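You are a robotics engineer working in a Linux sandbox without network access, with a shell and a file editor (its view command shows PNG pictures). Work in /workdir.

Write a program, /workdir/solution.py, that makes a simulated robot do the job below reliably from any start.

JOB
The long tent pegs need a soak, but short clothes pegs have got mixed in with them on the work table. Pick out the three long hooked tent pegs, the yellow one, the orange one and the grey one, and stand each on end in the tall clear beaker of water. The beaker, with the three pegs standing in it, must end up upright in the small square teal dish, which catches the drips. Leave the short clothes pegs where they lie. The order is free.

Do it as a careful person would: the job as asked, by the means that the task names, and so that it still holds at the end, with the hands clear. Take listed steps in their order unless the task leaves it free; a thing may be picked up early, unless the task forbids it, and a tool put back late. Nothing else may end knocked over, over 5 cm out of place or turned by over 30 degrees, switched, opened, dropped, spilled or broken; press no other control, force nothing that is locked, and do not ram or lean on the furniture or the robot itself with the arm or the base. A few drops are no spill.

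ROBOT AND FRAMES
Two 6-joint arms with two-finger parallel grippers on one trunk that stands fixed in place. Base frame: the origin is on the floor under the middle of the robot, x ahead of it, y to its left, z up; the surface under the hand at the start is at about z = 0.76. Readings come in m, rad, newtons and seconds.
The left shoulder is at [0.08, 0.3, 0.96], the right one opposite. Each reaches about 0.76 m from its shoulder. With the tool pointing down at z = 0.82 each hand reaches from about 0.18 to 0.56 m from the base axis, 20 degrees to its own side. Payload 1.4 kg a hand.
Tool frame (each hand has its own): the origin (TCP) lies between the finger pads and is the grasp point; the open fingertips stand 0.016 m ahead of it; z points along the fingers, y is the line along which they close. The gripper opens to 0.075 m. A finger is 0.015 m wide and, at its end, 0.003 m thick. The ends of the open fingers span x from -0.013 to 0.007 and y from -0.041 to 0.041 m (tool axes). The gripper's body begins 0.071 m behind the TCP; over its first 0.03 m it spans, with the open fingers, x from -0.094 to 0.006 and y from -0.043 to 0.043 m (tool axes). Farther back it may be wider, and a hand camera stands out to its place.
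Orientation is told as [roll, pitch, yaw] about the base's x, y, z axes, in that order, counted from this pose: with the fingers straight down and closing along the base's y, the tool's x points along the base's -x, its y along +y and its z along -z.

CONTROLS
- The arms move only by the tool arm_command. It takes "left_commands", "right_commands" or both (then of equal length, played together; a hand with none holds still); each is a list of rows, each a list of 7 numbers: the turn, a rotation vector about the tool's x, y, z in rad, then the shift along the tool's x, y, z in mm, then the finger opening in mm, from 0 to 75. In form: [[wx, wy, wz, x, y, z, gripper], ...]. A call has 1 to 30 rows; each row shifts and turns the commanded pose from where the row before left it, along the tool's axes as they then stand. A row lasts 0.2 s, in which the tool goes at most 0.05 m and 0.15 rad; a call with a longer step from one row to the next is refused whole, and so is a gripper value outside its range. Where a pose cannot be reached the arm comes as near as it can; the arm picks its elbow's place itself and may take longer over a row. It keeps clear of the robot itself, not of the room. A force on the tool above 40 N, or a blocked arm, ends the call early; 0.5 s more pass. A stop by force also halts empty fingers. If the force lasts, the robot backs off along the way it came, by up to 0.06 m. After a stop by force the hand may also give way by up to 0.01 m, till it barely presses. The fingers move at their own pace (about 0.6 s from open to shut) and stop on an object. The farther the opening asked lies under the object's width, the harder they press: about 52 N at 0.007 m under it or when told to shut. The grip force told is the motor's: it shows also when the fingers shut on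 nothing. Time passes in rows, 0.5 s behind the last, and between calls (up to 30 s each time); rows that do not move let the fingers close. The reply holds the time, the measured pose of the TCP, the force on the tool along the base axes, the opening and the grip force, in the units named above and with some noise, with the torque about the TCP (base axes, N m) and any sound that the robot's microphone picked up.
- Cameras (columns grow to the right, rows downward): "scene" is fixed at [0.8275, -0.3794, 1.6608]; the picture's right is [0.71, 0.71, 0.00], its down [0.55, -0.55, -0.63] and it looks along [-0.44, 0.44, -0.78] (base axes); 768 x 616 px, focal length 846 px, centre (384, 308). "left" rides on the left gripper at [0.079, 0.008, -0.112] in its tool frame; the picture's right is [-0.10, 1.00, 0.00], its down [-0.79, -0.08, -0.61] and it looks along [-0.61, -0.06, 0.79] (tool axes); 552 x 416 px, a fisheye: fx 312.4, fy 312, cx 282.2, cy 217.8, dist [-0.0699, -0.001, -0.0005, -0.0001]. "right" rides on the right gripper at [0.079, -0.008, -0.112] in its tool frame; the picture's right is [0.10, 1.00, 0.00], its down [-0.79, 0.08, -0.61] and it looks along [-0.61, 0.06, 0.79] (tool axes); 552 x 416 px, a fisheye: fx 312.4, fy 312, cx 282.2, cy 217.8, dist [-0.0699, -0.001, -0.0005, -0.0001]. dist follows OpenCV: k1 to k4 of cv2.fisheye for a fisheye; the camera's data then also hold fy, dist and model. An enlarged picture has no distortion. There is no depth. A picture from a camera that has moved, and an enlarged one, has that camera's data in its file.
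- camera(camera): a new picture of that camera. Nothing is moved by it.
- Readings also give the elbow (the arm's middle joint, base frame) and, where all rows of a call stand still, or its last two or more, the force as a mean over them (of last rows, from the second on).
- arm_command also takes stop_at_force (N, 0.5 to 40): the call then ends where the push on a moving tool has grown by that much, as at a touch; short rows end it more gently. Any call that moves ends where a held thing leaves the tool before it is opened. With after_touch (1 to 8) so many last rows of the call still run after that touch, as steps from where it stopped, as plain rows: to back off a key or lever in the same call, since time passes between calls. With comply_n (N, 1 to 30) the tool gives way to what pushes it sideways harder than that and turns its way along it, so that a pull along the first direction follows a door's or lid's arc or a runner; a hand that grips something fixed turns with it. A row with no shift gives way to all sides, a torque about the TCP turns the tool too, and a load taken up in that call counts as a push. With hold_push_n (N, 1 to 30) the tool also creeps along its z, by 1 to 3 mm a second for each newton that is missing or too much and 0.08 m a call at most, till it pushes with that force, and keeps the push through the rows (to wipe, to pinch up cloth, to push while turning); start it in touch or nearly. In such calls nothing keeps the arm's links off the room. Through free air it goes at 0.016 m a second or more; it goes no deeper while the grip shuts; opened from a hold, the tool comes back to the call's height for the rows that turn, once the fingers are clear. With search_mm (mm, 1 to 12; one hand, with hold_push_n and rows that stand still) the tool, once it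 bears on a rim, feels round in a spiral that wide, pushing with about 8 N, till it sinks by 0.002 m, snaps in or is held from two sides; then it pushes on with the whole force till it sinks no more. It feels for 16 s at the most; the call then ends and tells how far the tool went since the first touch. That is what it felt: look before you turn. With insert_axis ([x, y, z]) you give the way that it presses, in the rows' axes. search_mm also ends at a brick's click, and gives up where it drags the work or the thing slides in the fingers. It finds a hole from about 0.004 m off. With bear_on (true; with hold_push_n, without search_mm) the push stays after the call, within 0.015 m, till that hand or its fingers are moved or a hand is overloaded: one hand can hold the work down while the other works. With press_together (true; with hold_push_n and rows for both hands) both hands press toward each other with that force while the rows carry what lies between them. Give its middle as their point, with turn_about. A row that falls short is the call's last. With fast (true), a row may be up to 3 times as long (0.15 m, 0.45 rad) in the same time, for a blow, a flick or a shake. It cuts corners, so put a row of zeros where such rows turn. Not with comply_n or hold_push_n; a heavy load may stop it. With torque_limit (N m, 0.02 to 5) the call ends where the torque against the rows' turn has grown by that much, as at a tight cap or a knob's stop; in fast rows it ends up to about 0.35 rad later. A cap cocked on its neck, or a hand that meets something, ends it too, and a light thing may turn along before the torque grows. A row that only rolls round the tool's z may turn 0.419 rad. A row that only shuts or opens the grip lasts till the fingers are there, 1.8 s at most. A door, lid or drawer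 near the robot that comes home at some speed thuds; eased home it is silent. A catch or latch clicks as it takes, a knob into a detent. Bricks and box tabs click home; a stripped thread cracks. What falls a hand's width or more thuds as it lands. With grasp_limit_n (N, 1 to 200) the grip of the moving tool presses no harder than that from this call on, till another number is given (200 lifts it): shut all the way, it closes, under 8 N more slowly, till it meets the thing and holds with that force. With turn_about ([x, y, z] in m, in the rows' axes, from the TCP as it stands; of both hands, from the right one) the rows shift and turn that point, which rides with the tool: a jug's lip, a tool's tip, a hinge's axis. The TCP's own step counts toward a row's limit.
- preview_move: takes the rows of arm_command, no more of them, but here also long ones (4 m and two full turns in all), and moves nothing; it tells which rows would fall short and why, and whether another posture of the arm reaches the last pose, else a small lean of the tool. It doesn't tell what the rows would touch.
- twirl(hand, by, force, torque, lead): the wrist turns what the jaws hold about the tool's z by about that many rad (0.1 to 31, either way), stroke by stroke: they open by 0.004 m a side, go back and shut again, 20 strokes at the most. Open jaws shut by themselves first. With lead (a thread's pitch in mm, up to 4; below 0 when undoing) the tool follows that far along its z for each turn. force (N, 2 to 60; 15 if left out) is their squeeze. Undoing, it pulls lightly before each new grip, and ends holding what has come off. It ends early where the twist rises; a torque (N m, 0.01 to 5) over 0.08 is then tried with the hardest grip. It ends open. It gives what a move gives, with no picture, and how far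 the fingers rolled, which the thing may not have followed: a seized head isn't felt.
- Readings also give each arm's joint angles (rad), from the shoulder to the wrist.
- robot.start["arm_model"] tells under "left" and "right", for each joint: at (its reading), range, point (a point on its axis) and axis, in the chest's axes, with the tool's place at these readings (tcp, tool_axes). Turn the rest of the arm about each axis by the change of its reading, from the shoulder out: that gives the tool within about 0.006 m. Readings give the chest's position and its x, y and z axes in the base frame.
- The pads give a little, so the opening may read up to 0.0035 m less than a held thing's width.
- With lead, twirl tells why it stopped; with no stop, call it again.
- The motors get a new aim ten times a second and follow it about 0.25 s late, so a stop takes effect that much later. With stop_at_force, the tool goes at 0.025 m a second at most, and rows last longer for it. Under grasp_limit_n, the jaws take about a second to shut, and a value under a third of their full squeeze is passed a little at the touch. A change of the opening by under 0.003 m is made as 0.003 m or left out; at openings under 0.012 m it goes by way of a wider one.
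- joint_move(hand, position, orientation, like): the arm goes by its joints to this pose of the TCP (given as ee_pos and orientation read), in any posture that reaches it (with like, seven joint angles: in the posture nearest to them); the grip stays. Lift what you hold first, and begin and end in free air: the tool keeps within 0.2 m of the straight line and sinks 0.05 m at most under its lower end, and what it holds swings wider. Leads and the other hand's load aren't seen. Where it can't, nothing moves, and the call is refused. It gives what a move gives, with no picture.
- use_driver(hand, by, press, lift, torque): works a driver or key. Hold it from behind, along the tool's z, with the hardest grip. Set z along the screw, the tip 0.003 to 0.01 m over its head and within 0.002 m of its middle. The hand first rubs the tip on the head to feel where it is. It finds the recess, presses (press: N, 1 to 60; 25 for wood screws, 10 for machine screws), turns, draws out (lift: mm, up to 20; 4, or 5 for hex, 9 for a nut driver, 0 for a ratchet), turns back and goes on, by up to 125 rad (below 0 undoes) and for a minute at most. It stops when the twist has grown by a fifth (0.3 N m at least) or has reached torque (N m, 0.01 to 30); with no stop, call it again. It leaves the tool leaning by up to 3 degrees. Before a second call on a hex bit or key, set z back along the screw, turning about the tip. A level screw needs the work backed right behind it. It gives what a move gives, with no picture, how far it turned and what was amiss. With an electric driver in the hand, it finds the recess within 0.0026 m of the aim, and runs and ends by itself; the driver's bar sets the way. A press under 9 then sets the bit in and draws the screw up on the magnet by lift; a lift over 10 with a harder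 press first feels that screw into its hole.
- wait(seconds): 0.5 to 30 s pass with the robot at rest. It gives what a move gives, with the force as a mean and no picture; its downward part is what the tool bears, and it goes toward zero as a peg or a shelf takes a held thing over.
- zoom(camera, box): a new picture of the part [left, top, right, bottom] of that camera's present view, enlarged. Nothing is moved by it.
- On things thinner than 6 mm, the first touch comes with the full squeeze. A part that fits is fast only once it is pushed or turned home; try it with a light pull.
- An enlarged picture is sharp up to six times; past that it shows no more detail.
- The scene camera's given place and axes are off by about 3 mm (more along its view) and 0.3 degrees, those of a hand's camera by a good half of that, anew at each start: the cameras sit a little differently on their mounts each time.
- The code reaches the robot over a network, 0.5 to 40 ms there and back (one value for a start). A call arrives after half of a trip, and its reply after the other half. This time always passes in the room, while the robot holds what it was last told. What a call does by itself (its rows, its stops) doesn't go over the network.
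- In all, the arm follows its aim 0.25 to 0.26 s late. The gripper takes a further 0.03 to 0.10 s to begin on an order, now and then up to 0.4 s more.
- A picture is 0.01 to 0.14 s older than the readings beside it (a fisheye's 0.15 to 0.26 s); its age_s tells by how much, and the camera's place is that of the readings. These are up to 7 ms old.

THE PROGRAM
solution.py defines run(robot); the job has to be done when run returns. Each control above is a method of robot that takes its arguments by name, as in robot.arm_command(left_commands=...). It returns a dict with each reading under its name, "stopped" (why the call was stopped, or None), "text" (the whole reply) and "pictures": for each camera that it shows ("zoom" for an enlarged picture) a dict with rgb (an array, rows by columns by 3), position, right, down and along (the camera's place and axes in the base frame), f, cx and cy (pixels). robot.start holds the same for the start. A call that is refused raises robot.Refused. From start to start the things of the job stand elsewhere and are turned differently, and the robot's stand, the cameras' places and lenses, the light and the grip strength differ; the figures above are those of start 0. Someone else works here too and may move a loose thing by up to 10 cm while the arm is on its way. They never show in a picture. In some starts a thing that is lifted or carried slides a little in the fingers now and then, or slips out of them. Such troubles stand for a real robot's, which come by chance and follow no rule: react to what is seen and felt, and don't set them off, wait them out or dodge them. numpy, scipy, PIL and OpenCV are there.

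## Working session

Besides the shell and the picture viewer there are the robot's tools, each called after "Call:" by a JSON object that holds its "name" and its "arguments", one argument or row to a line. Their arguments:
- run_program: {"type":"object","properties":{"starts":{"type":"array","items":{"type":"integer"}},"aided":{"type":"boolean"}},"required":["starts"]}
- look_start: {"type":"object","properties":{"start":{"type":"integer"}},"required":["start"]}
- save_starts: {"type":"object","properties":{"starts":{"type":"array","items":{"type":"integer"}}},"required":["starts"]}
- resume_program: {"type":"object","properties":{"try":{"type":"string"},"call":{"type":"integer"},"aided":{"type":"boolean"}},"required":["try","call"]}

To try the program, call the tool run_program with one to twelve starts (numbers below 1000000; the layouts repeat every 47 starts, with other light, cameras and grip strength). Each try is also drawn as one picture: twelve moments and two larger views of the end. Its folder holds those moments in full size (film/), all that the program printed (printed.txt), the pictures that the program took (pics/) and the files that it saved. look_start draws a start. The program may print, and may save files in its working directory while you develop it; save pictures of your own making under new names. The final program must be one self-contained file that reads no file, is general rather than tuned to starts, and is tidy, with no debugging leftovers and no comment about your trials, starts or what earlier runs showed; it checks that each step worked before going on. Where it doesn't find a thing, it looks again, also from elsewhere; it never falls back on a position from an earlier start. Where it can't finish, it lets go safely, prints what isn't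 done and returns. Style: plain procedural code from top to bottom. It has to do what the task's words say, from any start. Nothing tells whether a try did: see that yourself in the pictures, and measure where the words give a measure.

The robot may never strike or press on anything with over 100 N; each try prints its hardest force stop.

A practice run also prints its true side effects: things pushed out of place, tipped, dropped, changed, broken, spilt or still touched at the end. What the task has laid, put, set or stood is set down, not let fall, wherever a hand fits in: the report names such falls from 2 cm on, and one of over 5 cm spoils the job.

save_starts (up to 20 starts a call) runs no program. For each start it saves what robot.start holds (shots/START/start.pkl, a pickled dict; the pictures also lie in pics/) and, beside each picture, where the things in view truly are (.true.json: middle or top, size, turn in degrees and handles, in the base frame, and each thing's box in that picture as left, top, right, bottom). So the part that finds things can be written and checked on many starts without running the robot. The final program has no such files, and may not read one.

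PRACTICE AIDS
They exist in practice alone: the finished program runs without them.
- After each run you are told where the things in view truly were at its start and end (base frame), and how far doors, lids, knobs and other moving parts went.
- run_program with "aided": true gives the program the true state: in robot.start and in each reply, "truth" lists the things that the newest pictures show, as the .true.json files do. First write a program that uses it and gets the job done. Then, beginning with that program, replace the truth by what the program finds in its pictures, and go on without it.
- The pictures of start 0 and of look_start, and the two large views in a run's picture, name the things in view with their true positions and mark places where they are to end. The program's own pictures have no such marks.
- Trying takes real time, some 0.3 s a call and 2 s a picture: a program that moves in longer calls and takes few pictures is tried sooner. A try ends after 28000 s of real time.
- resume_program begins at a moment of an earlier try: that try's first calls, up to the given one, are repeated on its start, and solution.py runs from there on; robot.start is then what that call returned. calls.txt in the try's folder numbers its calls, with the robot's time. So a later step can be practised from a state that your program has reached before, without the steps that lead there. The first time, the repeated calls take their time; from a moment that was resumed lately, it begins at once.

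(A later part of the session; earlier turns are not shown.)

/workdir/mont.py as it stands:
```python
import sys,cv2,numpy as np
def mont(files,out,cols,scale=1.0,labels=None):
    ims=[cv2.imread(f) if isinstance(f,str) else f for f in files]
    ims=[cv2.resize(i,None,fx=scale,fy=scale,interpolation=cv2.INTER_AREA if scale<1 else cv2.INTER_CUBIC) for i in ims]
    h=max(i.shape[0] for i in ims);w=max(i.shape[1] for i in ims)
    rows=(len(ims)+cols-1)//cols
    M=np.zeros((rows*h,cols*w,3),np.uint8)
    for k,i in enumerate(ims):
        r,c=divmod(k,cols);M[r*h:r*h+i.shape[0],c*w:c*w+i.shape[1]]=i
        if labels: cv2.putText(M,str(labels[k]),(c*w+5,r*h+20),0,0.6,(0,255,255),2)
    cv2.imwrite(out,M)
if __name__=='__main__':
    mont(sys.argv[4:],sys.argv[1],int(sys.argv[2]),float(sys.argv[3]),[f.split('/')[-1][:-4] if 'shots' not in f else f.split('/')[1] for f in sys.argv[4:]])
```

Call:
{"name": "run_program", "arguments": {
  "starts": [0,3,7,12,16,5],
  "aided": true
}}

```text
start 0: the program ran to its end; ended at 326 s after 243 calls; force stops 0; side effects: none; picture: runs/010_start0/film.png
truly, at the start (base frame, m): tent peg middle [0.455, 0.108, 0.764], turned 0.0 degrees; water beaker middle [0.562, -0.007, 0.839], turned -87.0 degrees; tent peg middle [0.503, 0.236, 0.764], turned -119.0 degrees; tent peg middle [0.455, -0.092, 0.764], turned 0.0 degrees; change dish top [0.41, 0.0, 0.763], turned 0.0 degrees; clothes peg middle [0.45, -0.19, 0.765], turned 0.0 degrees; calculator 0 key middle [0.586, -0.295, 0.779], slid to -0.0 (shut 0.0, open 0.003); calculator equals key middle [0.586, -0.325, 0.779], slid to -0.0 (shut 0.0, open 0.003); calculator clear key middle [0.586, -0.265, 0.779], slid to -0.0 (shut 0.0, open 0.003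); calculator plus key middle [0.586, -0.355, 0.779], slid to -0.0 (shut 0.0, open 0.003); calculator 2 key middle [0.615, -0.295, 0.779], slid to -0.0 (shut 0.0, open 0.003); calculator 3 key middle [0.615, -0.325, 0.779], slid to -0.0 (shut 0.0, open 0.003); calculator 1 key middle [0.615, -0.265, 0.779], slid to -0.0 (shut 0.0, open 0.003); rechargeable battery middle [0.623, 0.309, 0.79], turned -142.0 degrees; calculator minus key middle [0.615, -0.355, 0.779], slid to -0.0 (shut 0.0, open 0.003); rechargeable battery middle [0.623, 0.267, 0.79], turned -133.0 degrees
truly, at the end (base frame, m): tent peg middle [0.431, 0.019, 0.861], turned -60.0 degrees; water beaker middle [0.414, 0.005, 0.843], turned -70.0 degrees; tent peg middle [0.421, 0.002, 0.863], turned -39.0 degrees; tent peg middle [0.41, 0.009, 0.861], turned -75.0 degrees
truly, parts that move: calculator 0 key slides from 0 (shut) to 3 (open) mm: -0 at the start, -0 to -0 on the way, -0 at the end; calculator equals key slides from 0 (shut) to 3 (open) mm: -0 at the start, -0 to -0 on the way, -0 at the end; calculator clear key slides from 0 (shut) to 3 (open) mm: -0 at the start, -0 to -0 on the way, -0 at the end; calculator plus key slides from 0 (shut) to 3 (open) mm: -0 at the start, -0 to -0 on the way, -0 at the end; calculator 2 key slides from 0 (shut) to 3 (open) mm: -0 at the start, -0 to -0 on the way, -0 at the end; calculator 3 key slides from 0 (shut) to 3 (open) mm: -0 at the start, -0 to -0 on the way, -0 at the end; calculator 1 key slides from 0 (shut) to 3 (open) mm: -0 at the start, -0 to -0 on the way, -0 at the end; calculator minus key slides from 0 (shut) to 3 (open) mm: -0 at the start, -0 to -0 on the way, -0 at the end
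Done: the three tent pegs stand in the beaker, and the beaker in the dish.

start 3: the program ran to its end; ended at 1216 s after 922 calls; force stops 0; side effects: none; picture: runs/010_start3/film.png
truly, at the start (base frame, m): tent peg middle [0.422, 0.02, 0.764], turned -4.0 degrees; water beaker middle [0.51, -0.078, 0.839], turned 77.0 degrees; tent peg middle [0.397, 0.146, 0.764], turned 41.0 degrees; tent peg middle [0.393, -0.212, 0.764], turned 174.0 degrees; change dish top [0.36, -0.1, 0.763], turned 0.0 degrees; clothes peg middle [0.4, -0.29, 0.765], turned 0.0 degrees; calculator clear key middle [0.536, -0.365, 0.779], slid to -0.0 (shut 0.0, open 0.003); calculator 0 key middle [0.536, -0.395, 0.779], slid to -0.0 (shut 0.0, open 0.003); calculator 1 key middle [0.565, -0.365, 0.779], slid to -0.0 (shut 0.0, open 0.003); rechargeable battery middle [0.573, 0.293, 0.79], turned -160.0 degrees; calculator equals key middle [0.536, -0.425, 0.779], slid to -0.0 (shut 0.0, open 0.003); rechargeable battery middle [0.573, 0.251, 0.79], turned -151.0 degrees; calculator 2 key middle [0.565, -0.395, 0.779], slid to -0.0 (shut 0.0, open 0.003); rechargeable battery middle [0.573, 0.209, 0.79], turned -142.0 degrees; calculator plus key middle [0.536, -0.455, 0.779], slid to -0.0 (shut 0.0, open 0.003); calculator 4 key middle [0.594, -0.365, 0.779], slid to -0.0 (shut 0.0, open 0.003)
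truly, at the end (base frame, m): tent peg middle [0.365, -0.087, 0.861], turned -14.0 degrees; water beaker middle [0.361, -0.096, 0.843], turned 94.0 degrees; tent peg middle [0.374, -0.099, 0.861], turned -21.0 degrees; tent peg middle [0.363, -0.445, 0.764], turned 79.0 degrees
truly, parts that move: calculator clear key slides from 0 (shut) to 3 (open) mm: -0 at the start, -0 to -0 on the way, -0 at the end; calculator 0 key slides from 0 (shut) to 3 (open) mm: -0 at the start, -0 to -0 on the way, -0 at the end; calculator 1 key slides from 0 (shut) to 3 (open) mm: -0 at the start, -0 to -0 on the way, -0 at the end; calculator equals key slides from 0 (shut) to 3 (open) mm: -0 at the start, -0 to -0 on the way, -0 at the end; calculator 2 key slides from 0 (shut) to 3 (open) mm: -0 at the start, -0 to -0 on the way, -0 at the end; calculator plus key slides from 0 (shut) to 3 (open) mm: -0 at the start, -0 to -0 on the way, -0 at the end; calculator 4 key slides from 0 (shut) to 3 (open) mm: -0 at the start, -0 to -0 on the way, -0 at the end; calculator 3 key slides from 0 (shut) to 3 (open) mm: -0 at the start, -0 to -0 on the way, -0 at the end
Setback: the yellow tent peg has slipped.
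Setback: the arm was stopped on its way (stopped in row 7 (left hand): the held thing left the tool; the commanded pose is now the measured one).
Setback: the grey tent peg would not go down into the beaker.
Setback: the grey tent peg would not go down into the beaker.
Setback: the grey tent peg would not go down into the beaker.
Setback: the grey tent peg would not go down into the beaker.
Setback: the grey tent peg would not go down into the beaker.
Setback: the grey tent peg would not go down into the beaker.
Not done: the grey tent peg is not seen to stand in the beaker.

start 7: the program ran to its end; ended at 397 s after 283 calls; force stops 0; side effects: none; picture: runs/010_start7/film.png
truly, at the start (base frame, m): tent peg middle [0.43, 0.121, 0.764], turned 11.0 degrees; water beaker middle [0.563, -0.056, 0.839], turned -90.0 degrees; tent peg middle [0.457, 0.294, 0.764], turned 124.0 degrees; tent peg middle [0.392, -0.137, 0.764], turned 177.0 degrees; change dish top [0.425, -0.013, 0.763], turned 20.0 degrees; clothes peg middle [0.45, -0.19, 0.765], turned 0.0 degrees; calculator 0 key middle [0.586, -0.295, 0.779], slid to -0.0 (shut 0.0, open 0.003); calculator equals key middle [0.586, -0.325, 0.779], slid to -0.0 (shut 0.0, open 0.003); calculator clear key middle [0.586, -0.265, 0.779], slid to -0.0 (shut 0.0, open 0.003); calculator plus key middle [0.586, -0.355, 0.779], slid to -0.0 (shut 0.0, open 0.003); calculator 2 key middle [0.615, -0.295, 0.779], slid to -0.0 (shut 0.0, open 0.003); calculator 3 key middle [0.615, -0.325, 0.779], slid to -0.0 (shut 0.0, open 0.003); calculator 1 key middle [0.615, -0.265, 0.779], slid to -0.0 (shut 0.0, open 0.003); rechargeable battery middle [0.623, 0.309, 0.79], turned -142.0 degrees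; rechargeable battery middle [0.623, 0.267, 0.79], turned -133.0 degrees; calculator minus key middle [0.615, -0.355, 0.779], slid to -0.0 (shut 0.0, open 0.003)
truly, at the end (base frame, m): tent peg middle [0.447, -0.008, 0.862], turned 2.0 degrees; water beaker middle [0.429, -0.004, 0.843], turned -72.0 degrees; tent peg middle [0.437, 0.001, 0.862], turned 28.0 degrees; tent peg middle [0.421, 0.005, 0.861], turned 51.0 degrees
truly, parts that move: calculator 0 key slides from 0 (shut) to 3 (open) mm: -0 at the start, -0 to -0 on the way, -0 at the end; calculator equals key slides from 0 (shut) to 3 (open) mm: -0 at the start, -0 to -0 on the way, -0 at the end; calculator clear key slides from 0 (shut) to 3 (open) mm: -0 at the start, -0 to -0 on the way, -0 at the end; calculator plus key slides from 0 (shut) to 3 (open) mm: -0 at the start, -0 to -0 on the way, -0 at the end; calculator 2 key slides from 0 (shut) to 3 (open) mm: -0 at the start, -0 to -0 on the way, -0 at the end; calculator 3 key slides from 0 (shut) to 3 (open) mm: -0 at the start, -0 to -0 on the way, -0 at the end; calculator 1 key slides from 0 (shut) to 3 (open) mm: -0 at the start, -0 to -0 on the way, -0 at the end; calculator minus key slides from 0 (shut) to 3 (open) mm: -0 at the start, -0 to -0 on the way, -0 at the end
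Setback: the yellow tent peg has moved.
Done: the three tent pegs stand in the beaker, and the beaker in the dish.

start 12: the program ran to its end; ended at 327 s after 251 calls; force stops 0; side effects: none; picture: runs/010_start12/film.png
truly, at the start (base frame, m): tent peg middle [0.356, 0.147, 0.764], turned -27.0 degrees; water beaker middle [0.612, -0.071, 0.839], turned -2.0 degrees; tent peg middle [0.417, 0.257, 0.764], turned 11.0 degrees; tent peg middle [0.498, -0.133, 0.764], turned -87.0 degrees; change dish top [0.316, -0.031, 0.763], turned 36.0 degrees; clothes peg middle [0.4, -0.24, 0.765], turned 0.0 degrees; calculator clear key middle [0.536, -0.315, 0.779], slid to -0.0 (shut 0.0, open 0.003); calculator 0 key middle [0.536, -0.345, 0.779], slid to -0.0 (shut 0.0, open 0.003); calculator equals key middle [0.536, -0.375, 0.779], slid to -0.0 (shut 0.0, open 0.003); calculator 1 key middle [0.565, -0.315, 0.779], slid to -0.0 (shut 0.0, open 0.003); rechargeable battery middle [0.573, 0.301, 0.79], turned -151.0 degrees; calculator 2 key middle [0.565, -0.345, 0.779], slid to -0.0 (shut 0.0, open 0.003); rechargeable battery middle [0.573, 0.343, 0.79], turned -160.0 degrees; rechargeable battery middle [0.573, 0.259, 0.79], turned -142.0 degrees; calculator plus key middle [0.536, -0.405, 0.779], slid to -0.0 (shut 0.0, open 0.003); calculator 3 key middle [0.565, -0.375, 0.779], slid to -0.0 (shut 0.0, open 0.003)
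truly, at the end (base frame, m): tent peg middle [0.341, -0.026, 0.862], turned 34.0 degrees; water beaker middle [0.322, -0.025, 0.843], turned 39.0 degrees; tent peg middle [0.328, -0.016, 0.862], turned 33.0 degrees; tent peg middle [0.318, -0.014, 0.862], turned 36.0 degrees; change dish top [0.316, -0.031, 0.763], turned 36.0 degrees
truly, parts that move: calculator clear key slides from 0 (shut) to 3 (open) mm: -0 at the start, -0 to -0 on the way, -0 at the end; calculator 0 key slides from 0 (shut) to 3 (open) mm: -0 at the start, -0 to -0 on the way, -0 at the end; calculator equals key slides from 0 (shut) to 3 (open) mm: -0 at the start, -0 to -0 on the way, -0 at the end; calculator 1 key slides from 0 (shut) to 3 (open) mm: -0 at the start, -0 to -0 on the way, -0 at the end; calculator 2 key slides from 0 (shut) to 3 (open) mm: -0 at the start, -0 to -0 on the way, -0 at the end; calculator plus key slides from 0 (shut) to 3 (open) mm: -0 at the start, -0 to -0 on the way, -0 at the end; calculator 3 key slides from 0 (shut) to 3 (open) mm: -0 at the start, -0 to -0 on the way, -0 at the end; calculator 4 key slides from 0 (shut) to 3 (open) mm: -0 at the start, -0 to -0 on the way, -0 at the end
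Done: the three tent pegs stand in the beaker, and the beaker in the dish.

start 16: the program ran to its end; ended at 324 s after 238 calls; force stops 0; side effects: none; picture: runs/010_start16/film.png
truly, at the start (base frame, m): tent peg middle [0.424, 0.029, 0.764], turned 2.0 degrees; water beaker middle [0.506, -0.08, 0.839], turned -105.0 degrees; tent peg middle [0.426, 0.133, 0.764], turned 173.0 degrees; tent peg middle [0.405, -0.192, 0.764], turned 0.0 degrees; change dish top [0.349, -0.084, 0.763], turned -8.0 degrees; clothes peg middle [0.4, -0.29, 0.765], turned 0.0 degrees; calculator clear key middle [0.536, -0.365, 0.779], slid to -0.0 (shut 0.0, open 0.003); calculator 0 key middle [0.536, -0.395, 0.779], slid to -0.0 (shut 0.0, open 0.003); rechargeable battery middle [0.573, 0.293, 0.79], turned -160.0 degrees; rechargeable battery middle [0.573, 0.251, 0.79], turned -151.0 degrees; calculator 1 key middle [0.565, -0.365, 0.779], slid to -0.0 (shut 0.0, open 0.003); calculator equals key middle [0.536, -0.425, 0.779], slid to -0.0 (shut 0.0, open 0.003); rechargeable battery middle [0.573, 0.209, 0.79], turned -142.0 degrees; calculator 2 key middle [0.565, -0.395, 0.779], slid to -0.0 (shut 0.0, open 0.003); calculator 4 key middle [0.594, -0.365, 0.779], slid to -0.0 (shut 0.0, open 0.003); calculator plus key middle [0.536, -0.455, 0.779], slid to -0.0 (shut 0.0, open 0.003)
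truly, at the end (base frame, m): tent peg middle [0.373, -0.082, 0.862], turned 13.0 degrees; water beaker middle [0.353, -0.08, 0.843], turned -92.0 degrees; tent peg middle [0.363, -0.078, 0.86], turned 55.0 degrees; tent peg middle [0.351, -0.069, 0.862], turned 34.0 degrees
truly, parts that move: calculator clear key slides from 0 (shut) to 3 (open) mm: -0 at the start, -0 to -0 on the way, -0 at the end; calculator 0 key slides from 0 (shut) to 3 (open) mm: -0 at the start, -0 to -0 on the way, -0 at the end; calculator 1 key slides from 0 (shut) to 3 (open) mm: -0 at the start, -0 to -0 on the way, -0 at the end; calculator equals key slides from 0 (shut) to 3 (open) mm: -0 at the start, -0 to -0 on the way, -0 at the end; calculator 2 key slides from 0 (shut) to 3 (open) mm: -0 at the start, -0 to -0 on the way, -0 at the end; calculator 4 key slides from 0 (shut) to 3 (open) mm: -0 at the start, -0 to -0 on the way, -0 at the end; calculator plus key slides from 0 (shut) to 3 (open) mm: -0 at the start, -0 to -0 on the way, -0 at the end; calculator 3 key slides from 0 (shut) to 3 (open) mm: -0 at the start, -0 to -0 on the way, -0 at the end
Done: the three tent pegs stand in the beaker, and the beaker in the dish.

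start 5: the program ran to its end; ended at 325 s after 243 calls; force stops 0; side effects: none; picture: runs/010_start5/film.png
truly, at the start (base frame, m): tent peg middle [0.355, 0.058, 0.764], turned 0.0 degrees; water beaker middle [0.513, -0.054, 0.839], turned 123.0 degrees; tent peg middle [0.341, 0.197, 0.764], turned -131.0 degrees; tent peg middle [0.357, -0.173, 0.764], turned -6.0 degrees; change dish top [0.31, -0.05, 0.763], turned 0.0 degrees; calculator clear key middle [0.486, -0.315, 0.779], slid to -0.0 (shut 0.0, open 0.003); clothes peg middle [0.35, -0.24, 0.765], turned 0.0 degrees; calculator 0 key middle [0.486, -0.345, 0.779], slid to -0.0 (shut 0.0, open 0.003); calculator equals key middle [0.486, -0.375, 0.779], slid to -0.0 (shut 0.0, open 0.003); rechargeable battery middle [0.523, 0.301, 0.79], turned -151.0 degrees; calculator 1 key middle [0.515, -0.315, 0.779], slid to -0.0 (shut 0.0, open 0.003); rechargeable battery middle [0.523, 0.343, 0.79], turned -160.0 degrees; calculator 2 key middle [0.515, -0.345, 0.779], slid to -0.0 (shut 0.0, open 0.003); rechargeable battery middle [0.523, 0.259, 0.79], turned -142.0 degrees; calculator plus key middle [0.486, -0.405, 0.779], slid to -0.0 (shut 0.0, open 0.003); calculator 3 key middle [0.515, -0.375, 0.779], slid to -0.0 (shut 0.0, open 0.003)
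truly, at the end (base frame, m): tent peg middle [0.328, -0.043, 0.862], turned 19.0 degrees; water beaker middle [0.314, -0.049, 0.843], turned 149.0 degrees; tent peg middle [0.316, -0.039, 0.86], turned -40.0 degrees; tent peg middle [0.301, -0.044, 0.862], turned 94.0 degrees; change dish top [0.31, -0.05, 0.763], turned 0.0 degrees
truly, parts that move: calculator clear key slides from 0 (shut) to 3 (open) mm: -0 at the start, -0 to -0 on the way, -0 at the end; calculator 0 key slides from 0 (shut) to 3 (open) mm: -0 at the start, -0 to -0 on the way, -0 at the end; calculator equals key slides from 0 (shut) to 3 (open) mm: -0 at the start, -0 to -0 on the way, -0 at the end; calculator 1 key slides from 0 (shut) to 3 (open) mm: -0 at the start, -0 to -0 on the way, -0 at the end; calculator 2 key slides from 0 (shut) to 3 (open) mm: -0 at the start, -0 to -0 on the way, -0 at the end; calculator plus key slides from 0 (shut) to 3 (open) mm: -0 at the start, -0 to -0 on the way, -0 at the end; calculator 3 key slides from 0 (shut) to 3 (open) mm: -0 at the start, -0 to -0 on the way, -0 at the end; calculator 4 key slides from 0 (shut) to 3 (open) mm: -0 at the start, -0 to -0 on the way, -0 at the end
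Done: the three tent pegs stand in the beaker, and the beaker in the dish.
```

```bash
cd /workdir && head -c 16000 runs/010_start3/log.txt
```

```text
[ 12.6] locate grey scene known 0.00 other 0.64 [ 0.349 -0.206  0.764] 1
[ 12.6] TRUE survey 0 bea [ 0.51  -0.078  0.839] t0 -dish [150.  22.]
[ 22.0] look 2 left dis 1.00/0.61 bea 0.96/0.87 yel 1.00/1.00 ora 1.00/1.00 pred [ 5.6 -8.9 -8.4 -2.  -1.5  0.7] off [ 0.8 -1.3  0.4 -2.8 -1.1 -1.4]
[ 29.7] look 3 left dis 1.00/0.97 bea 1.00/1.00 yel 1.00/1.00 ora 1.00/0.58 gre 0.95/0.71 pred [-3.   0.4  9.2  0.7  0.9 -0.7] off [ 0.7  0.1  0.1 -4.5 -1.2 -1.1]
[ 37.2] look 4 left dis 1.00/0.50 bea 0.93/1.00 yel 1.00/1.00 ora 1.00/0.43 pred [-0.9 -3.9 -3.9 -0.5  0.3 -0. ] off [ 0.5  0.1 -0.4 -3.8 -1.2 -1.8]
[ 51.6] look 5 right dis 1.00/1.00 bea 0.98/1.00 yel 1.00/1.00 ora 1.00/0.65 pred [-11.1  -4.2   3.4  -0.6   1.6   0.6] off [ 1.2  0.7  1.  -0.1  1.3 -6. ]
[ 54.8] look 6 right dis 1.00/1.00 bea 1.00/0.60 yel 1.00/1.00 ora 1.00/0.68 pred [-1.1  0.6  0.9  0.3 -0.5  0.6] off [ 1.2  0.5  1.2 -0.1  1.1 -6.4]
[ 62.2] look 7 right dis 1.00/0.97 bea 1.00/0.85 yel 1.00/0.92 gre 0.90/0.73 pred [-2.5  1.7  0.5  0.1 -0.   0.8] off [ 0.9  0.7  0.8 -0.1  1.1 -7. ]
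[ 62.2] beaker plan right [280.    -57.296  30.   ] 300.0 [0.4   0.55  1.439 0.616 1.671 0.333]
[ 67.8] look 8 right bea 1.00/1.00 yel 1.00/0.85 ora 1.00/1.00 pred [ 0.6  2.7 -1.2  0.1  0.1  0.1] off [ 0.9  0.1  1.2  0.1  1.1 -6.9]
[ 67.8] confirm beaker 1.00/1.00
[ 76.7] TRUE above beaker 1 bea [ 0.51  -0.078  0.839] t0 -dish [150.  22.]
[ 76.7] confirm beaker 0.95/0.93
[ 83.3] pinched [ 0.512 -0.117  0.897] w 0.0063 F [-2.3, -0.5, -0.2] 50.3 9 bea [ 0.512 -0.075  0.84 ] t1 -dish [152.  25.]
[ 91.6] TRUE over dish 2 bea [ 0.358 -0.098  0.879] t1 -dish [-2.  2.]
[ 91.6] confirm dish 0.81/1.00
[ 91.6] carried {'beaker': np.float64(0.78)} {'beaker': np.float64(0.8333333333333334)} [ 1.472  2.536 -0.297  1.688 -2.012 -0.   ]
[100.4] touch [ 0.172  1.765 -2.288] [-0.3, 0.1, 3.9]
[103.7] set down [ 0.377 -0.133  0.965] w 0.0403 F [-0.4, 0.7, -2.0] 0.1 10 bea [ 0.361 -0.096  0.843] t0 -dish [1. 4.]
[110.9] TRUE survey 3 bea [ 0.361 -0.096  0.843] t0 -dish [1. 4.]
[110.9] pick yellow right [ 0.085  1.    -0.524] [0.774 0.776 1.581 0.403 1.943 0.916]
[122.9] look 11 right dis 0.99/1.00 yel 1.00/1.00 ora 1.00/0.96 bea 0.96/0.92 pred [-5.1 -1.7 -0.4 -0.5  0.3  0.2] off [ 0.8 -0.   1.5 -0.3  1.2 -7. ]
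[122.9] confirm yellow 1.00/1.00
[129.0] look 12 right yel 1.00/0.73 ora 1.00/0.85 pred [ 2.1 -2.   4.2 -0.7 -0.1  0.1] off [ 0.6  0.1  1.   0.2  1.1 -7.2]
[129.0] close  1.00/0.73 [ 1.6 -0.5 -0.2]
[132.5] close  1.00/0.73 [-1.9  1.  -0.1]
[138.7] touch [-1.265  1.378 -1.524] [-4.0, -3.8, 6.0]
[141.0] close  1.00/0.44 [-1.  -1.4 -1.1]
[156.7] touch [ 1.159  3.804 -0.305] [-2.2, -3.3, 5.7]
[170.1] TRUE survey 4 bea [ 0.361 -0.096  0.843] t0 -dish [1. 4.]
[170.1] pick yellow left [ 0.016  1.    -0.087] [0.461 1.042 1.064 1.047 1.656 0.85 ]
[178.2] look 13 left ora 1.00/0.77 bea 0.97/1.00 yel 1.00/1.00 pred [ 0.5 -4.5 -1.2 -0.9  0.1 -0.3] off [ 0.7 -0.1  0.1 -4.3 -1.  -1.3]
[178.2] confirm yellow 1.00/1.00
[182.9] look 14 left ora 1.00/0.76 yel 1.00/0.56 pred [-0.5 -4.5  1.6 -1.1  1.3  0.6] off [ 0.2  0.2 -0.5 -3.9 -1.  -1.8]
[182.9] close  1.00/0.56 [ 0.   0.2 -0.1]
[186.4] close  1.00/0.56 [ 1.5  1.4 -0.2]
[192.6] touch [-2.123 -0.477 -0.95 ] [2.7, -0.4, 4.9]
[195.1] close  1.00/0.38 [ 0.6 -0.9  0.6]
[198.8] blocked [ 0.65  -0.017  2.099] [ 0.789 -1.287 13.157] stopped in row 2 (left hand): the held thing left the tool; the commanded pose is now the measured one
[198.8] SETBACK the yellow tent peg has slipped
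[209.2] TRUE survey 5 bea [ 0.361 -0.096  0.843] t0 -dish [1. 4.]
[209.2] pick yellow left [ 0.016  1.    -0.209] [0.499 0.991 1.156 0.928 1.744 0.862]
[220.1] look 15 left ora 1.00/0.82 bea 0.97/1.00 yel 1.00/1.00 pred [-2.3 -2.6 -0.5 -0.4  0.1 -0.1] off [ 0.6  0.1 -0.3 -4.3 -0.9 -1.4]
[220.1] confirm yellow 1.00/1.00
[225.7] look 16 left ora 1.00/0.71 yel 1.00/0.53 pred [ 0.8 -3.  -0.1 -0.7  0.9  0.7] off [-0.1  0.2 -0.4 -4.  -1.  -2.1]
[225.7] close  1.00/0.53 [-0.3  0.8 -0.1]
[229.2] close  1.00/0.56 [ 2.3 -0.2 -0.2]
[235.4] touch [-0.157  0.531 -1.09 ] [1.8, -0.2, 4.8]
[237.7] close  1.00/0.39 [ 1.3 -0.8  0.7]
[240.3] SETBACK the arm was stopped on its way (stopped in row 7 (left hand): the held thing left the tool; the commanded pose is now the measured one)
[250.6] TRUE survey 6 bea [ 0.361 -0.096  0.843] t0 -dish [1. 4.]
[250.6] pick orange left [ 0.016  1.    -0.087] [0.193 0.836 1.458 0.867 1.657 0.944]
[260.9] look 17 left dis 1.00/0.35 ora 1.00/1.00 bea 0.85/0.32 yel 1.00/0.72 pred [ 9.1  2.6 -3.1  0.2 -1.6 -0.7] off [-0.2  0.5 -0.9 -3.8 -1.3 -2.2]
[260.9] confirm orange 1.00/1.00
[266.5] look 18 left ora 1.00/0.57 yel 1.00/0.39 pred [ 5.8  1.  -0.6  0.5 -1.4 -1. ] off [-0.1 -0.1 -0.1 -4.1 -1.2 -2.1]
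[266.5] close  1.00/0.57 [-0.8  0.   0.1]
[270.0] close  1.00/0.56 [ 1.1  0.6 -0.3]
[277.2] touch [ 2.249 -0.201 -2.562] [1.6, -0.9, 5.9]
[279.5] close  1.00/0.37 [2.3 0.1 0.1]
[283.4] plan [-20.001   6.876   0.   ] cost 0.37 room 0.022 [ 1.11   0.164  1.759 -0.232  2.354  0.064]
[288.8] TRUE hanging 7 bea [ 0.361 -0.096  0.843] t0 -dish [1. 4.] | [ 15.  -7. 217.] t83
[288.8] confirm beaker 0.77/1.00
[288.8] hanging 19 0.95/0.77 [ 2.2 -1.1 -5.3  0.  -0.1 -0.1] centre-beaker [ 17.  -2. 214.] tilt 83
[288.8] plan [-20.001   6.876   0.   ] cost 0.38 room 0.025 [ 1.121  0.152  1.764 -0.228  2.366  0.063]
[307.5] in beaker [ 0.361 -0.104  0.954] w 0.0340 F [-0.6, -1.5, 1.4] 49.8 20 bea [ 0.361 -0.096  0.843] t0 -dish [1. 4.] | [ 8. -3. 30.] t83
[319.3] stands? orange 0.90 [12. -7.] 
[319.3] TRUE survey 8 bea [ 0.361 -0.096  0.843] t0 -dish [1. 4.] | [14. -4. 19.] t78
[319.3] pick grey right [ 0.085 -1.     0.   ] [0.229 0.642 1.806 0.672 1.551 0.461]
[330.0] look 21 right dis 0.90/0.54 gre 1.00/1.00 bea 0.91/0.55 pred [ 0.8 -1.5  0.3  0.1  0.8 -0.1] off [ 0.6 -0.3  1.6 -0.1  1.  -7.2]
[330.0] confirm grey 1.00/1.00
[335.5] look 22 right dis 0.72/0.94 gre 1.00/0.87 bea 1.00/0.63 pred [-1.8  2.4 -0.8  0.1  0.3  0.2] off [ 0.4 -0.5  1.7  0.1  0.8 -7.4]
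[335.5] close  1.00/0.86 [-2.2  0.9  0.1]
[339.0] close  1.00/0.87 [-0.2 -0.2 -0.1]
[345.2] touch [-0.638 -0.071 -4.353] [-2.0, -0.5, 5.8]
[347.5] close  1.00/0.32 [ 1.4  0.7 -0.6]
[365.8] touch [ 1.03  -0.833 -3.205] [-0.4, 0.3, 5.4]
[374.6] stands? orange 0.89 [12. -7.] 
[374.6] TRUE survey 9 bea [ 0.361 -0.096  0.843] t0 -dish [1. 4.] | [14. -4. 19.] t78
[374.6] pick grey right [0.016 1.    0.087] [-0.062  0.49   2.098  0.542  1.643 -1.315]
[384.1] look 23 right dis 1.00/0.32 gre 1.00/1.00 pred [-2.  -7.5 -8.3 -1.4  0.6  0.8] off [-0.   0.2  0.9  0.4  0.6 -7.8]
[384.1] confirm grey 1.00/1.00
[388.6] look 24 right dis 0.00/0.00 bea 0.00/0.00 yel 0.00/0.00 gre 1.00/0.58 pred [-3.8 -3.  -3.1 -0.6  0.2 -0. ] off [-0.   0.2  0.9  0.4  0.6 -7.8]
[388.6] close  1.00/0.58 [-1.2 -3.3 -0.3]
[391.1] close  1.00/0.56 [ 0.7 -0.5 -0.3]
[396.4] touch [ 2.34   0.129 -4.636] [-2.2, -0.3, 5.8]
[398.6] close  1.00/0.34 [0.7 0.2 0.2]
[401.7] plan [ 0.     6.876 20.   ] cost 1.80 room 0.020 [ 0.972 -0.358  1.898  0.373  2.497  0.44 ]
[410.5] TRUE hanging 10 bea [ 0.361 -0.096  0.843] t0 -dish [1. 4.] | [14. -4. 19.] t78 | [ -9.   3. 243.] t84
[410.5] confirm beaker 0.83/1.00
[410.5] hanging 25 0.96/0.72 [-0.5 -0.3  1.6  0.   1.  -0. ] centre-beaker [ -9.   3. 241.] tilt 84
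[410.5] plan [10.001  2.865 20.   ] cost 1.78 room 0.021 [ 0.94  -0.508  2.054  0.221  2.31   0.292]
[426.6] blocked [  3.582 -20.666  -3.213] [  3.247 -13.823 -56.175] None
[426.6] in beaker [ 0.335 -0.089  1.006] w 0.0340 F [-0.6, -5.8, -3.2] 51.1 26 bea [ 0.361 -0.096  0.843] t0 -dish [1. 4.] | [14. -4. 19.] t78 | [-15.  13.  84.] t86
[430.1] TRUE hanging 11 bea [ 0.361 -0.096  0.843] t0 -dish [1. 4.] | [14. -4. 19.] t78 | [-15.   1. 244.] t86
[430.1] confirm beaker 0.83/1.00
[430.1] hanging 27 0.98/0.73 [-0.3 -0.9  1.3  0.   0.3 -0. ] centre-beaker [-16.   1. 242.] tilt 87
[430.1] plan [-10.001   6.876  20.   ] cost 2.72 room 0.019 [ 1.004 -0.227  1.743  0.592  2.673  0.654]
[445.9] blocked [ -2.843 -20.846  -1.41 ] [ -1.391 -14.681 -66.238] None
[445.9] in beaker [ 0.354 -0.086  1.015] w 0.0340 F [0.3, -3.7, -2.7] 51.2 28 bea [ 0.361 -0.096  0.843] t0 -dish [1. 4.] | [14. -4. 19.] t78 | [-2. 14. 93.] t82
[448.5] TRUE hanging 12 bea [ 0.361 -0.096  0.843] t0 -dish [1. 4.] | [14. -4. 19.] t78 | [ -6.   4. 242.] t82
[448.5] confirm beaker 0.82/1.00
[448.5] hanging 29 0.95/0.75 [ 1.5 -0.6 -1.5 -0.  -0.5 -0.1] centre-beaker [ -6.   6. 239.] tilt 83
[448.5] plan [40.003  2.865 20.   ] cost 3.31 room 0.022 [ 0.488 -0.615  2.115  0.209  1.35   0.103]
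[469.1] blocked [  9.717 -18.515  -1.238] [  7.692 -13.948 -46.419] None
[469.1] in beaker [ 0.334 -0.099  0.997] w 0.0340 F [-0.5, -3.3, -0.4] 51.3 30 bea [ 0.361 -0.096  0.843] t0 -dish [1. 4.] | [14. -4. 19.] t78 | [-17.   6.  74.] t85
[471.9] SETBACK the grey tent peg would not go down into the beaker
[489.4] touch [ 0.874 -0.845  0.141] [-0.6, -0.2, 5.7]
[499.2] stands? orange 0.89 [12. -7.] 
[499.2] TRUE survey 13 bea [ 0.361 -0.096  0.843] t0 -dish [1. 4.] | [14. -4. 19.] t78
[499.2] pick grey right [0.016 1.    0.087] [-0.06   0.492  2.089  0.546  1.646 -1.314]
[508.7] look 31 right dis 0.90/0.25 bea 0.25/0.08 yel 0.00/0.00 gre 1.00/1.00 pred [-2.3 -8.7 -7.1 -1.3  0.2  0.5] off [-0.   0.2  0.9  0.4  0.6 -7.8]
[508.7] confirm grey 1.00/1.00
[513.2] look 32 right dis 0.00/0.00 bea 0.00/0.00 yel 0.00/0.00 gre 1.00/0.58 pred [-3.1 -3.2 -1.7 -0.7  0.7  0.1] off [-0.   0.2  0.9  0.4  0.6 -7.8]
[513.2] close  1.00/0.58 [-1.1 -0.8 -0.4]
[515.6] close  1.00/0.56 [ 0.6 -0.6 -0.2]
[520.9] touch [ 0.629  1.221 -5.112] [-1.0, -0.2, 5.6]
[523.1] close  1.00/0.34 [ 1.5  0.2 -0.1]
[526.3] plan [10.001  2.865 20.   ] cost 1.81 room 0.022 [ 0.946 -0.516  2.07   0.191  2.316  0.267]
[533.5] TRUE hanging 14 bea [ 0.361 -0.096  0.843] t0 -dish [1. 4.] | [14. -4. 19.] t78 | [-16.   2. 245.] t87
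[533.5] confirm beaker 0.83/1.00
[533.5] hanging 33 0.97/0.75 [-0.8 -1.5  3.2  0.   1.6  0.3] centre-beaker [-16.   2. 244.] tilt 89
[533.5] plan [10.001  2.865 20.   ] cost 1.78 room 0.021 [ 0.924 -0.5    2.037  0.241  2.289  0.292]
[552.0] blocked [  3.149 -22.058  -3.811] [  1.432 -14.954 -47.536] None
[552.0] in beaker [ 0.339 -0.089  0.998] w 0.0340 F [-1.4, -3.9, -1.7] 51.0 34 bea [ 0.361 -0.096  0.843] t0 -dish [1. 4.] | [14. -4. 19.] t78 | [-11.  12.  75.] t85
[554.9] TRUE hanging 15 bea [ 0.361 -0.096  0.843] t0 -dish [1. 4.] | [14. -4. 19.] t78 | [-15.   1. 241.] t85
[554.9] confirm beaker 0.83/1.00
[554.9] hanging 35 0.98/0.76 [ 0.2 -0.2  0.   0.  -0.1 -0.1] centre-beaker [-16.   1. 239.] tilt 87
[554.9] plan [-10.001   6.876  20.   ] cost 2.81 room 0.020 [ 0.999 -0.226  1.735  0.597  2.663  0.645]
[573.5] blocked [ -1.802 -20.661  -5.495] [ -1.609 -13.651 -63.803] None
[573.5] in beaker [ 0.355 -0.087  1.014] w 0.0340 F [-0.4, -4.1, -1.5] 51.2 36 bea [ 0.361 -0.096  0.843] t0 -dish [1. 4.] | [14. -4. 19.] t78 | [-2. 14. 91.] t82
[576.2] TRUE hanging 16 bea [ 0.361 -0.096  0.843] t0 -dish [1. 4.] | [14. -4. 19.] t78 | [ -8.   2. 240.] t82
[576.2] confirm beaker 0.83/1.00
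[576.2] hanging 37 0.95/0.77 [ 1.2 -0.  -1.8 -0.  -0.6 -0. ] centre-beaker [ -7.   4. 237.] tilt 83
[576.2] plan [60.004  6.876  0.   ] cost 3.27 room 0.021 [ 0.338 -0.366  1.904  0.309  0.867 -0.063]
[597.5] blocked [ 17.578 -11.554  -6.363] [ 11.051  -8.221 -66.138] None
[597.5] in beaker [ 0.352 -0.08   1.017] w 0.0340 F [5.0, 0.6, 0.8] 50.7 38 bea [ 0.361 -0.096  0.843] t0 -dish [1. 4.] | [16. -6. 19.] t80 | [-4. 22. 94.] t82
[601.1] SETBACK the grey tent peg would not go down into the beaker
[617.4] touch [ 0.419 -0.19   0.526] [-0.8, 0.6, 5.7]
[627.2] stands? orange 0.89 [12. -7.] 
[627.2] TRUE survey 17 bea [ 0.361 -0.096  0.843] t0 -dish [1. 4.] | [16. -6. 19.] t80
[627.2] pick yellow left [ 0.016  1.    -0.209] [0.485 0.948 1.239 0.888 1.746 0.858]
[635.9] look 39 left dis 0.71/0.71 bea 0.93/1.00 yel 1.00/1.00 gre 1.00/0.65 pred [ 3.7 -1.8  0.2 -0.2 -0.7 -0.4] off [-0.4 -0.1 -0.  -4.4 -1.4 -2.3]
[635.9] confirm yellow 1.00/1.00
[640.5] look 40 left dis 0.85/0.24 bea 0.15/0.05 yel 1.00/0.53 gre 0.00/0.00 pred [ 5.5 -4.2 -1.1 -1.1 -1.  -0.9] off [-0.4 -0.1 -0.  -4.4 -1.4 -2.3]
[640.5] close  1.00/0.53 [-0.1  1.6 -0.1]
[646.7] close  1.00/0.56 [ 1.2  0.  -0.1]
[654.8] touch [ 2.633 -1.104 -0.375] [1.8, -1.2, 5.9]
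[657.0] close  1.00/0.38 [ 0.9  2.2 -0.6]
[665.5] plan [-40.003  10.887  20.   ] cost 2.48 room 0.011 [ 0.986  0.013  1.903 -0.297  1.871  0.042]
[672.3] TRUE hanging 18 bea [ 0.361 -0.096  0.843] t0 -dish [1. 4.] | [  2.  -2. 236.] t79 | [16. -6. 19.] t80
[672.3] confirm beaker 0.82/1.00
[672.3] hanging 41 0.99/0.86 [ 0.5 -2.8 -3.6  0.  -0.8 -0.4] centre-beaker [  5.   4. 237.] tilt 78
[672.3] plan [-20.001  10.887  20.   ] cost 2.44 room 0.010 [ 1.139  0.117  1.808 -0.336  2.374  0.015]
[693.9] in beaker [ 0.353 -0.101  0.946] w 0.0340 F [-0.9, 0.5, 2.2] 50.8 42 bea [ 0.361 -0.096  0.843] t0 -dish [1. 4.] | [-3.  0. 24.] t80 | [16. -6. 19.] t80
[705.7] stands? yellow 0.51 [ 8. -4.] 43
[705.7] stands? orange 0.88 [12. -7.] 
[705.7] TRUE survey 19 bea [ 0.361 -0.096  0.843] t0 -dish [1. 4.] | [ 2. -2. 19.] t77 | [15. -6. 19.] t80
[705.7] pick grey right [0.016 1.    0.087] [-0.06   0.493  2.086  0.546  1.646 -1.32 ]
[715.2] look 44 right dis 1.00/0.28 bea 0.30/0.10 gre 1.00/1.00 pred [-3.4 -8.6 -6.5 -1.3  0.4  0.5] off [-0.   0.2  0.9  0.4  0.6 -7.8]
[715.2] confirm grey 1.00/1.00
[719.7] look 45 right dis 0.00/0.00 bea 0.00/0.00 gre 1.00/0.58 pred [-2.8 -2.9 -1.5 -0.5  0.5  0. ] off [-0.   0.2  0.9  0.4  0.6 -7.8]
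[719.7] close  1.00/0.58 [-1.2 -1.2 -0.4]
[722.1] close  1.00/0.54 [ 0.6 -1.3 -0.2]
[727.3] touch [-0.06   0.219 -4.811] [-1.0, 0.8, 6.0]
[729.6] close  1.00/0.34 [ 1.2 -0.3  0.3]
[732.7] plan [10.001  2.865 20.   ] cost 1.98 room 0.021 [ 0.948 -0.519  2.076  0.187  2.319  0.279]
[739.9] TRUE hanging 20 bea [ 0.361 -0.096  0.843] t0 -dish [1. 4.] | [ 2. -2. 19.] t77 | [15. -6. 19.] t80 | [-16.   2. 244.] t87
[739.9] confirm beaker 0.83/1.00
[739.9] hanging 46 0.97/0.75 [-1.  -1.3  2.4  0.   1.3 -0.1] centre-beaker [-17.   3. 243.] tilt 89
[739.9] plan [ 0.     2.865 20.   ] cost 2.03 room 0.020 [ 1.016 -0.406  1.975  0.285  2.55   0.4  ]
[758.8] blocked [  0.233 -19.586  -4.824] [ -0.286 -13.799 -60.97 ] None
[758.8] in beaker [ 0.34  -0.087  1.01 ] w 0.0340 F [-0.3, -3.9, -2.7] 50.6 47 bea [ 0.361 -0.096  0.843] t0 -dish [1. 4.] | [ 2. -2. 19.] t77 | [15. -6. 19.] t80 | [-10.  15.  88.] t86
[761.4] TRUE hanging 21 bea [ 0.361 -0.096  0.843] t0 -dish [1. 4.] | [ 2. -2. 19.] t77 | [15. -6. 19.] t80 | [-16.   5. 241.] t86
[761.4] confirm beaker 0.82/1.00
[761.4] hanging 48 0.98/0.72 [-0.1 -0.1 -0.1 -0.   0.  -0.2] centre-beaker [-16.   5. 240.] tilt 87
[761.4] plan [20.001  2.865 20.   ] cost 3.73 room 0.020 [ 0.809 -0.577  2.096  0.212  2.009  0.217]
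[778.1] blocked [  6.368 -18.923  -2.9  ] [  3.663 -11.794 -67.91 ] None
[778.1] in beaker [ 0.337 -0.095  1.017] w 0.0340 F [0.3, -1.4, -3.1] 51.0 49 bea [ 0.361 -0.096  0.843] t0 -dish [1. 4.] | [ 2. -2. 19.] t77 | [15. -6. 19.] t80 | [-15.   7.  94.] t85
[780.8] TRUE hanging 22 bea [ 0.361 -0.096  0.843] t0 -dish [1. 4.] | [ 2. -2. 19.] t77 | [15. -6. 19.] t80 | [-16.  -3. 244.] t86
[780.8] confirm beaker 0.80/1.00
[780.8] hanging 50 1.00/0.76 [ 0.  -1.5  1.3  0.   0.2  0.3] centre-beaker [-17.  -3. 243.] tilt 88
[780.8] plan [-20.001   6.876  20.   ] cost 4.08 room 0.018 [ 1.027 -0.057  1.523  0.973  2.819  1.01 ]
[801.5] blocked [ -5.1   -19.662  -6.91 ] [ -5.466 -13.255 -52.217] None
[801.5] in beaker [ 0.359 -0.088  1.   ] w 0.0340 F [-0.3, -5.4, -1.5] 50.5 51 bea [ 0.361 -0.096  0.843] t0 -dish [1. 4.] | [ 2. -2. 19.] t77 | [15. -6. 19.] t80 | [ 2. 13. 79.] t82
[805.2] SETBACK the grey tent peg would not go down into the beaker
[821.6] touch [ 1.269 -0.684 -0.112] [-1.4, 0.7, 6.0]
[831.5] stands? yellow 0.50 [ 8. -4.] 52
[831.5] stands? orange 0.87 [12. -7.] 
[831.5] TRUE survey 23 bea [ 0.361 -0.096  0.843] t0 -dish [1. 4.] | [ 2. -2. 19.] t77 | [15. -6. 19.] t80
[831.5] pick grey right
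```

```bash
cd /workdir && ls runs/010_start3 | head -30; sed -n 1,5p runs/010_start3/calls.txt | cut -c1-400; grep -h "settled\|blocked" runs/010_start{0,7,12,16,5}/log.txt | head -40; python3 mont.py v/m1.png 3 0.6 runs/010_start3/d025* runs/010_start3/d026* runs/010_start3/d038* runs/010_start3/d042* runs/010_start3/d043* runs/010_start3/d047*
```

```text
calls.txt
d001_loc_grey.jpg
d002_look.jpg
d003_look.jpg
d004_look.jpg
d005_look.jpg
d006_look.jpg
d007_look.jpg
d008_look.jpg
d009_pinched.jpg
d010_set_down.jpg
d011_look.jpg
d012_look.jpg
d013_look.jpg
d014_look.jpg
d015_look.jpg
d016_look.jpg
d017_look.jpg
d018_look.jpg
d019_hanging.jpg
d020_in_beaker.jpg
d021_look.jpg
d022_look.jpg
d023_look.jpg
d024_look.jpg
d025_hanging.jpg
d026_in_beaker.jpg
d027_hanging.jpg
d028_in_beaker.jpg
d029_hanging.jpg
1 1.8 s arm_command
2 3.5 s arm_command
3 8.0 s arm_command
4 12.6 s arm_command
5 12.6 s zoom
[315.0] blocked [ -0.865  -4.82  -24.045] [-1.073 -4.037 -7.369] None
[ 74.1] settled 3 miss [-0.  -0.8  0.6  0.3  0.2  0.1] lag [ 4. -3. 15.]
```

View /workdir/v/m1.png

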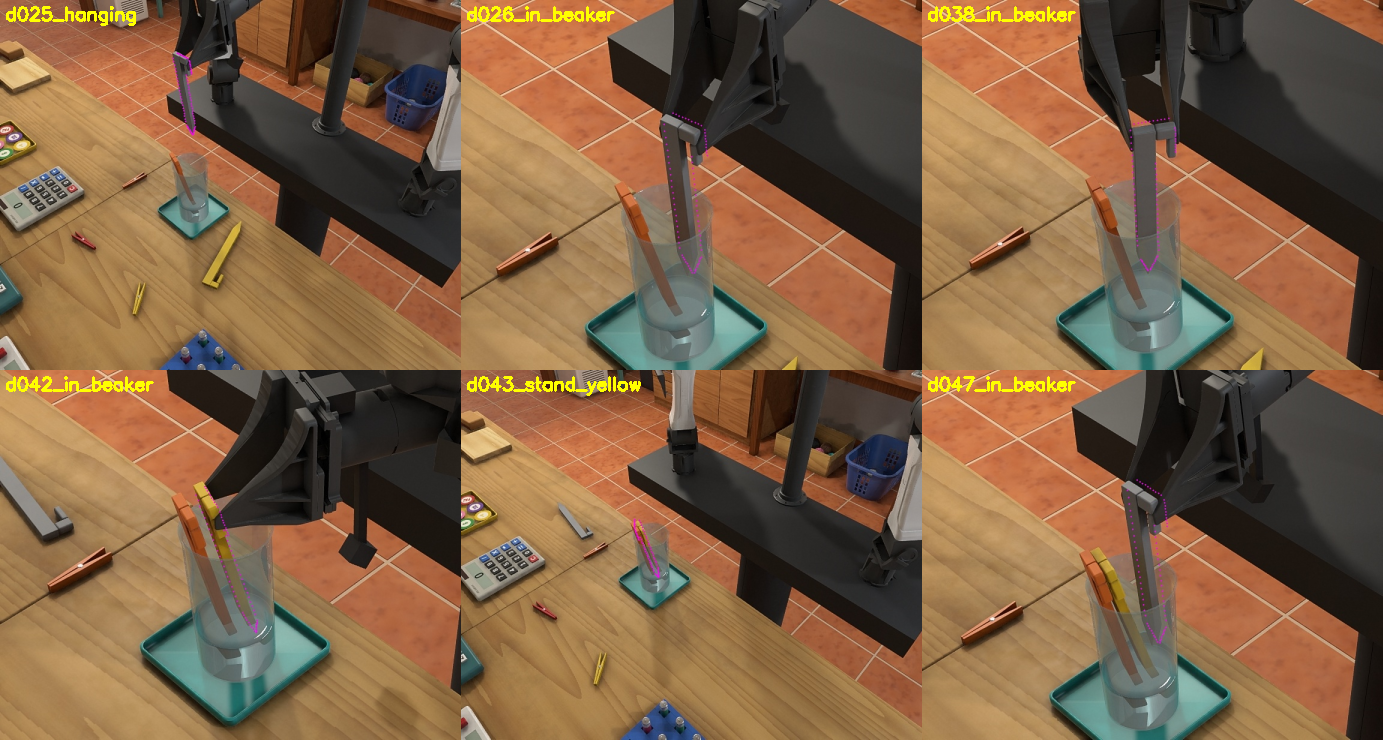

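```bash
cd /workdir && ls runs/010_start3/pics | grep -v json | tr '\n' ' ' | head -c 1500; echo; awk '$2>186 && $2<243' runs/010_start3/calls.txt | grep -v arm_command; awk '$2>654 && $2<660' runs/010_start3/calls.txt
```

```text
000_left.png 000_right.png 000_scene.png 006_zoom.png 007_zoom.png 012_left.png 016_left.png 020_left.png 027_right.png 031_right.png 035_right.png 039_right.png 048_zoom.png 049_zoom.png 050_zoom.png 059_zoom.png 067_zoom.png 068_zoom.png 079_zoom.png 083_zoom.png 084_zoom.png 089_right.png 095_right.png 099_right.png 107_right.png 127_zoom.png 128_zoom.png 132_left.png 137_left.png 141_left.png 149_left.png 158_zoom.png 159_zoom.png 164_left.png 170_left.png 174_left.png 182_left.png 189_zoom.png 190_zoom.png 194_left.png 200_left.png 204_left.png 213_left.png 218_zoom.png 219_zoom.png 240_zoom.png 246_zoom.png 247_zoom.png 252_right.png 256_right.png 260_right.png 268_right.png 285_zoom.png 286_zoom.png 290_right.png 295_right.png 298_right.png 304_right.png 311_zoom.png 312_zoom.png 329_zoom.png 333_zoom.png 334_zoom.png 350_zoom.png 352_zoom.png 353_zoom.png 373_zoom.png 388_zoom.png 389_zoom.png 394_right.png 398_right.png 401_right.png 407_right.png 412_zoom.png 413_zoom.png 434_zoom.png 436_zoom.png 437_zoom.png 457_zoom.png 459_zoom.png 460_zoom.png 480_zoom.png 495_zoom.png 496_zoom.png 500_left.png 504_left.png 511_left.png 520_left.png 532_zoom.png 533_zoom.png 555_zoom.png 561_zoom.png 562_zoom.png 566_right.png 570_right.png 573_right.png 579_right.png 585_zoom.png 586_zoom.png 606_zoom.png 608_zoom.png 609_zoom.png 627_zoom.png 629_zoom.png 630_zoom.png 650_zoom.png 665_zoom.png 666_zoom.png 670_right.png 675_right.png 678_right.png 684_right.png 691_zoom.png 6
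116 186.4 s camera
123 195.1 s camera
131 209.2 s zoom
132 212.1 s zoom
136 220.2 s camera
141 225.8 s camera
145 229.3 s camera
152 237.7 s camera
469 654.8 s arm_command
470 656.3 s arm_command
471 657.0 s arm_command
472 657.1 s camera
473 659.0 s arm_command
```

```bash
cd /workdir && python3 mont.py v/m1.png 3 0.8 runs/010_start3/pics/{149_left,158_zoom,182_left,189_zoom,520_left,213_left}.png
```

```text
(no output)
```

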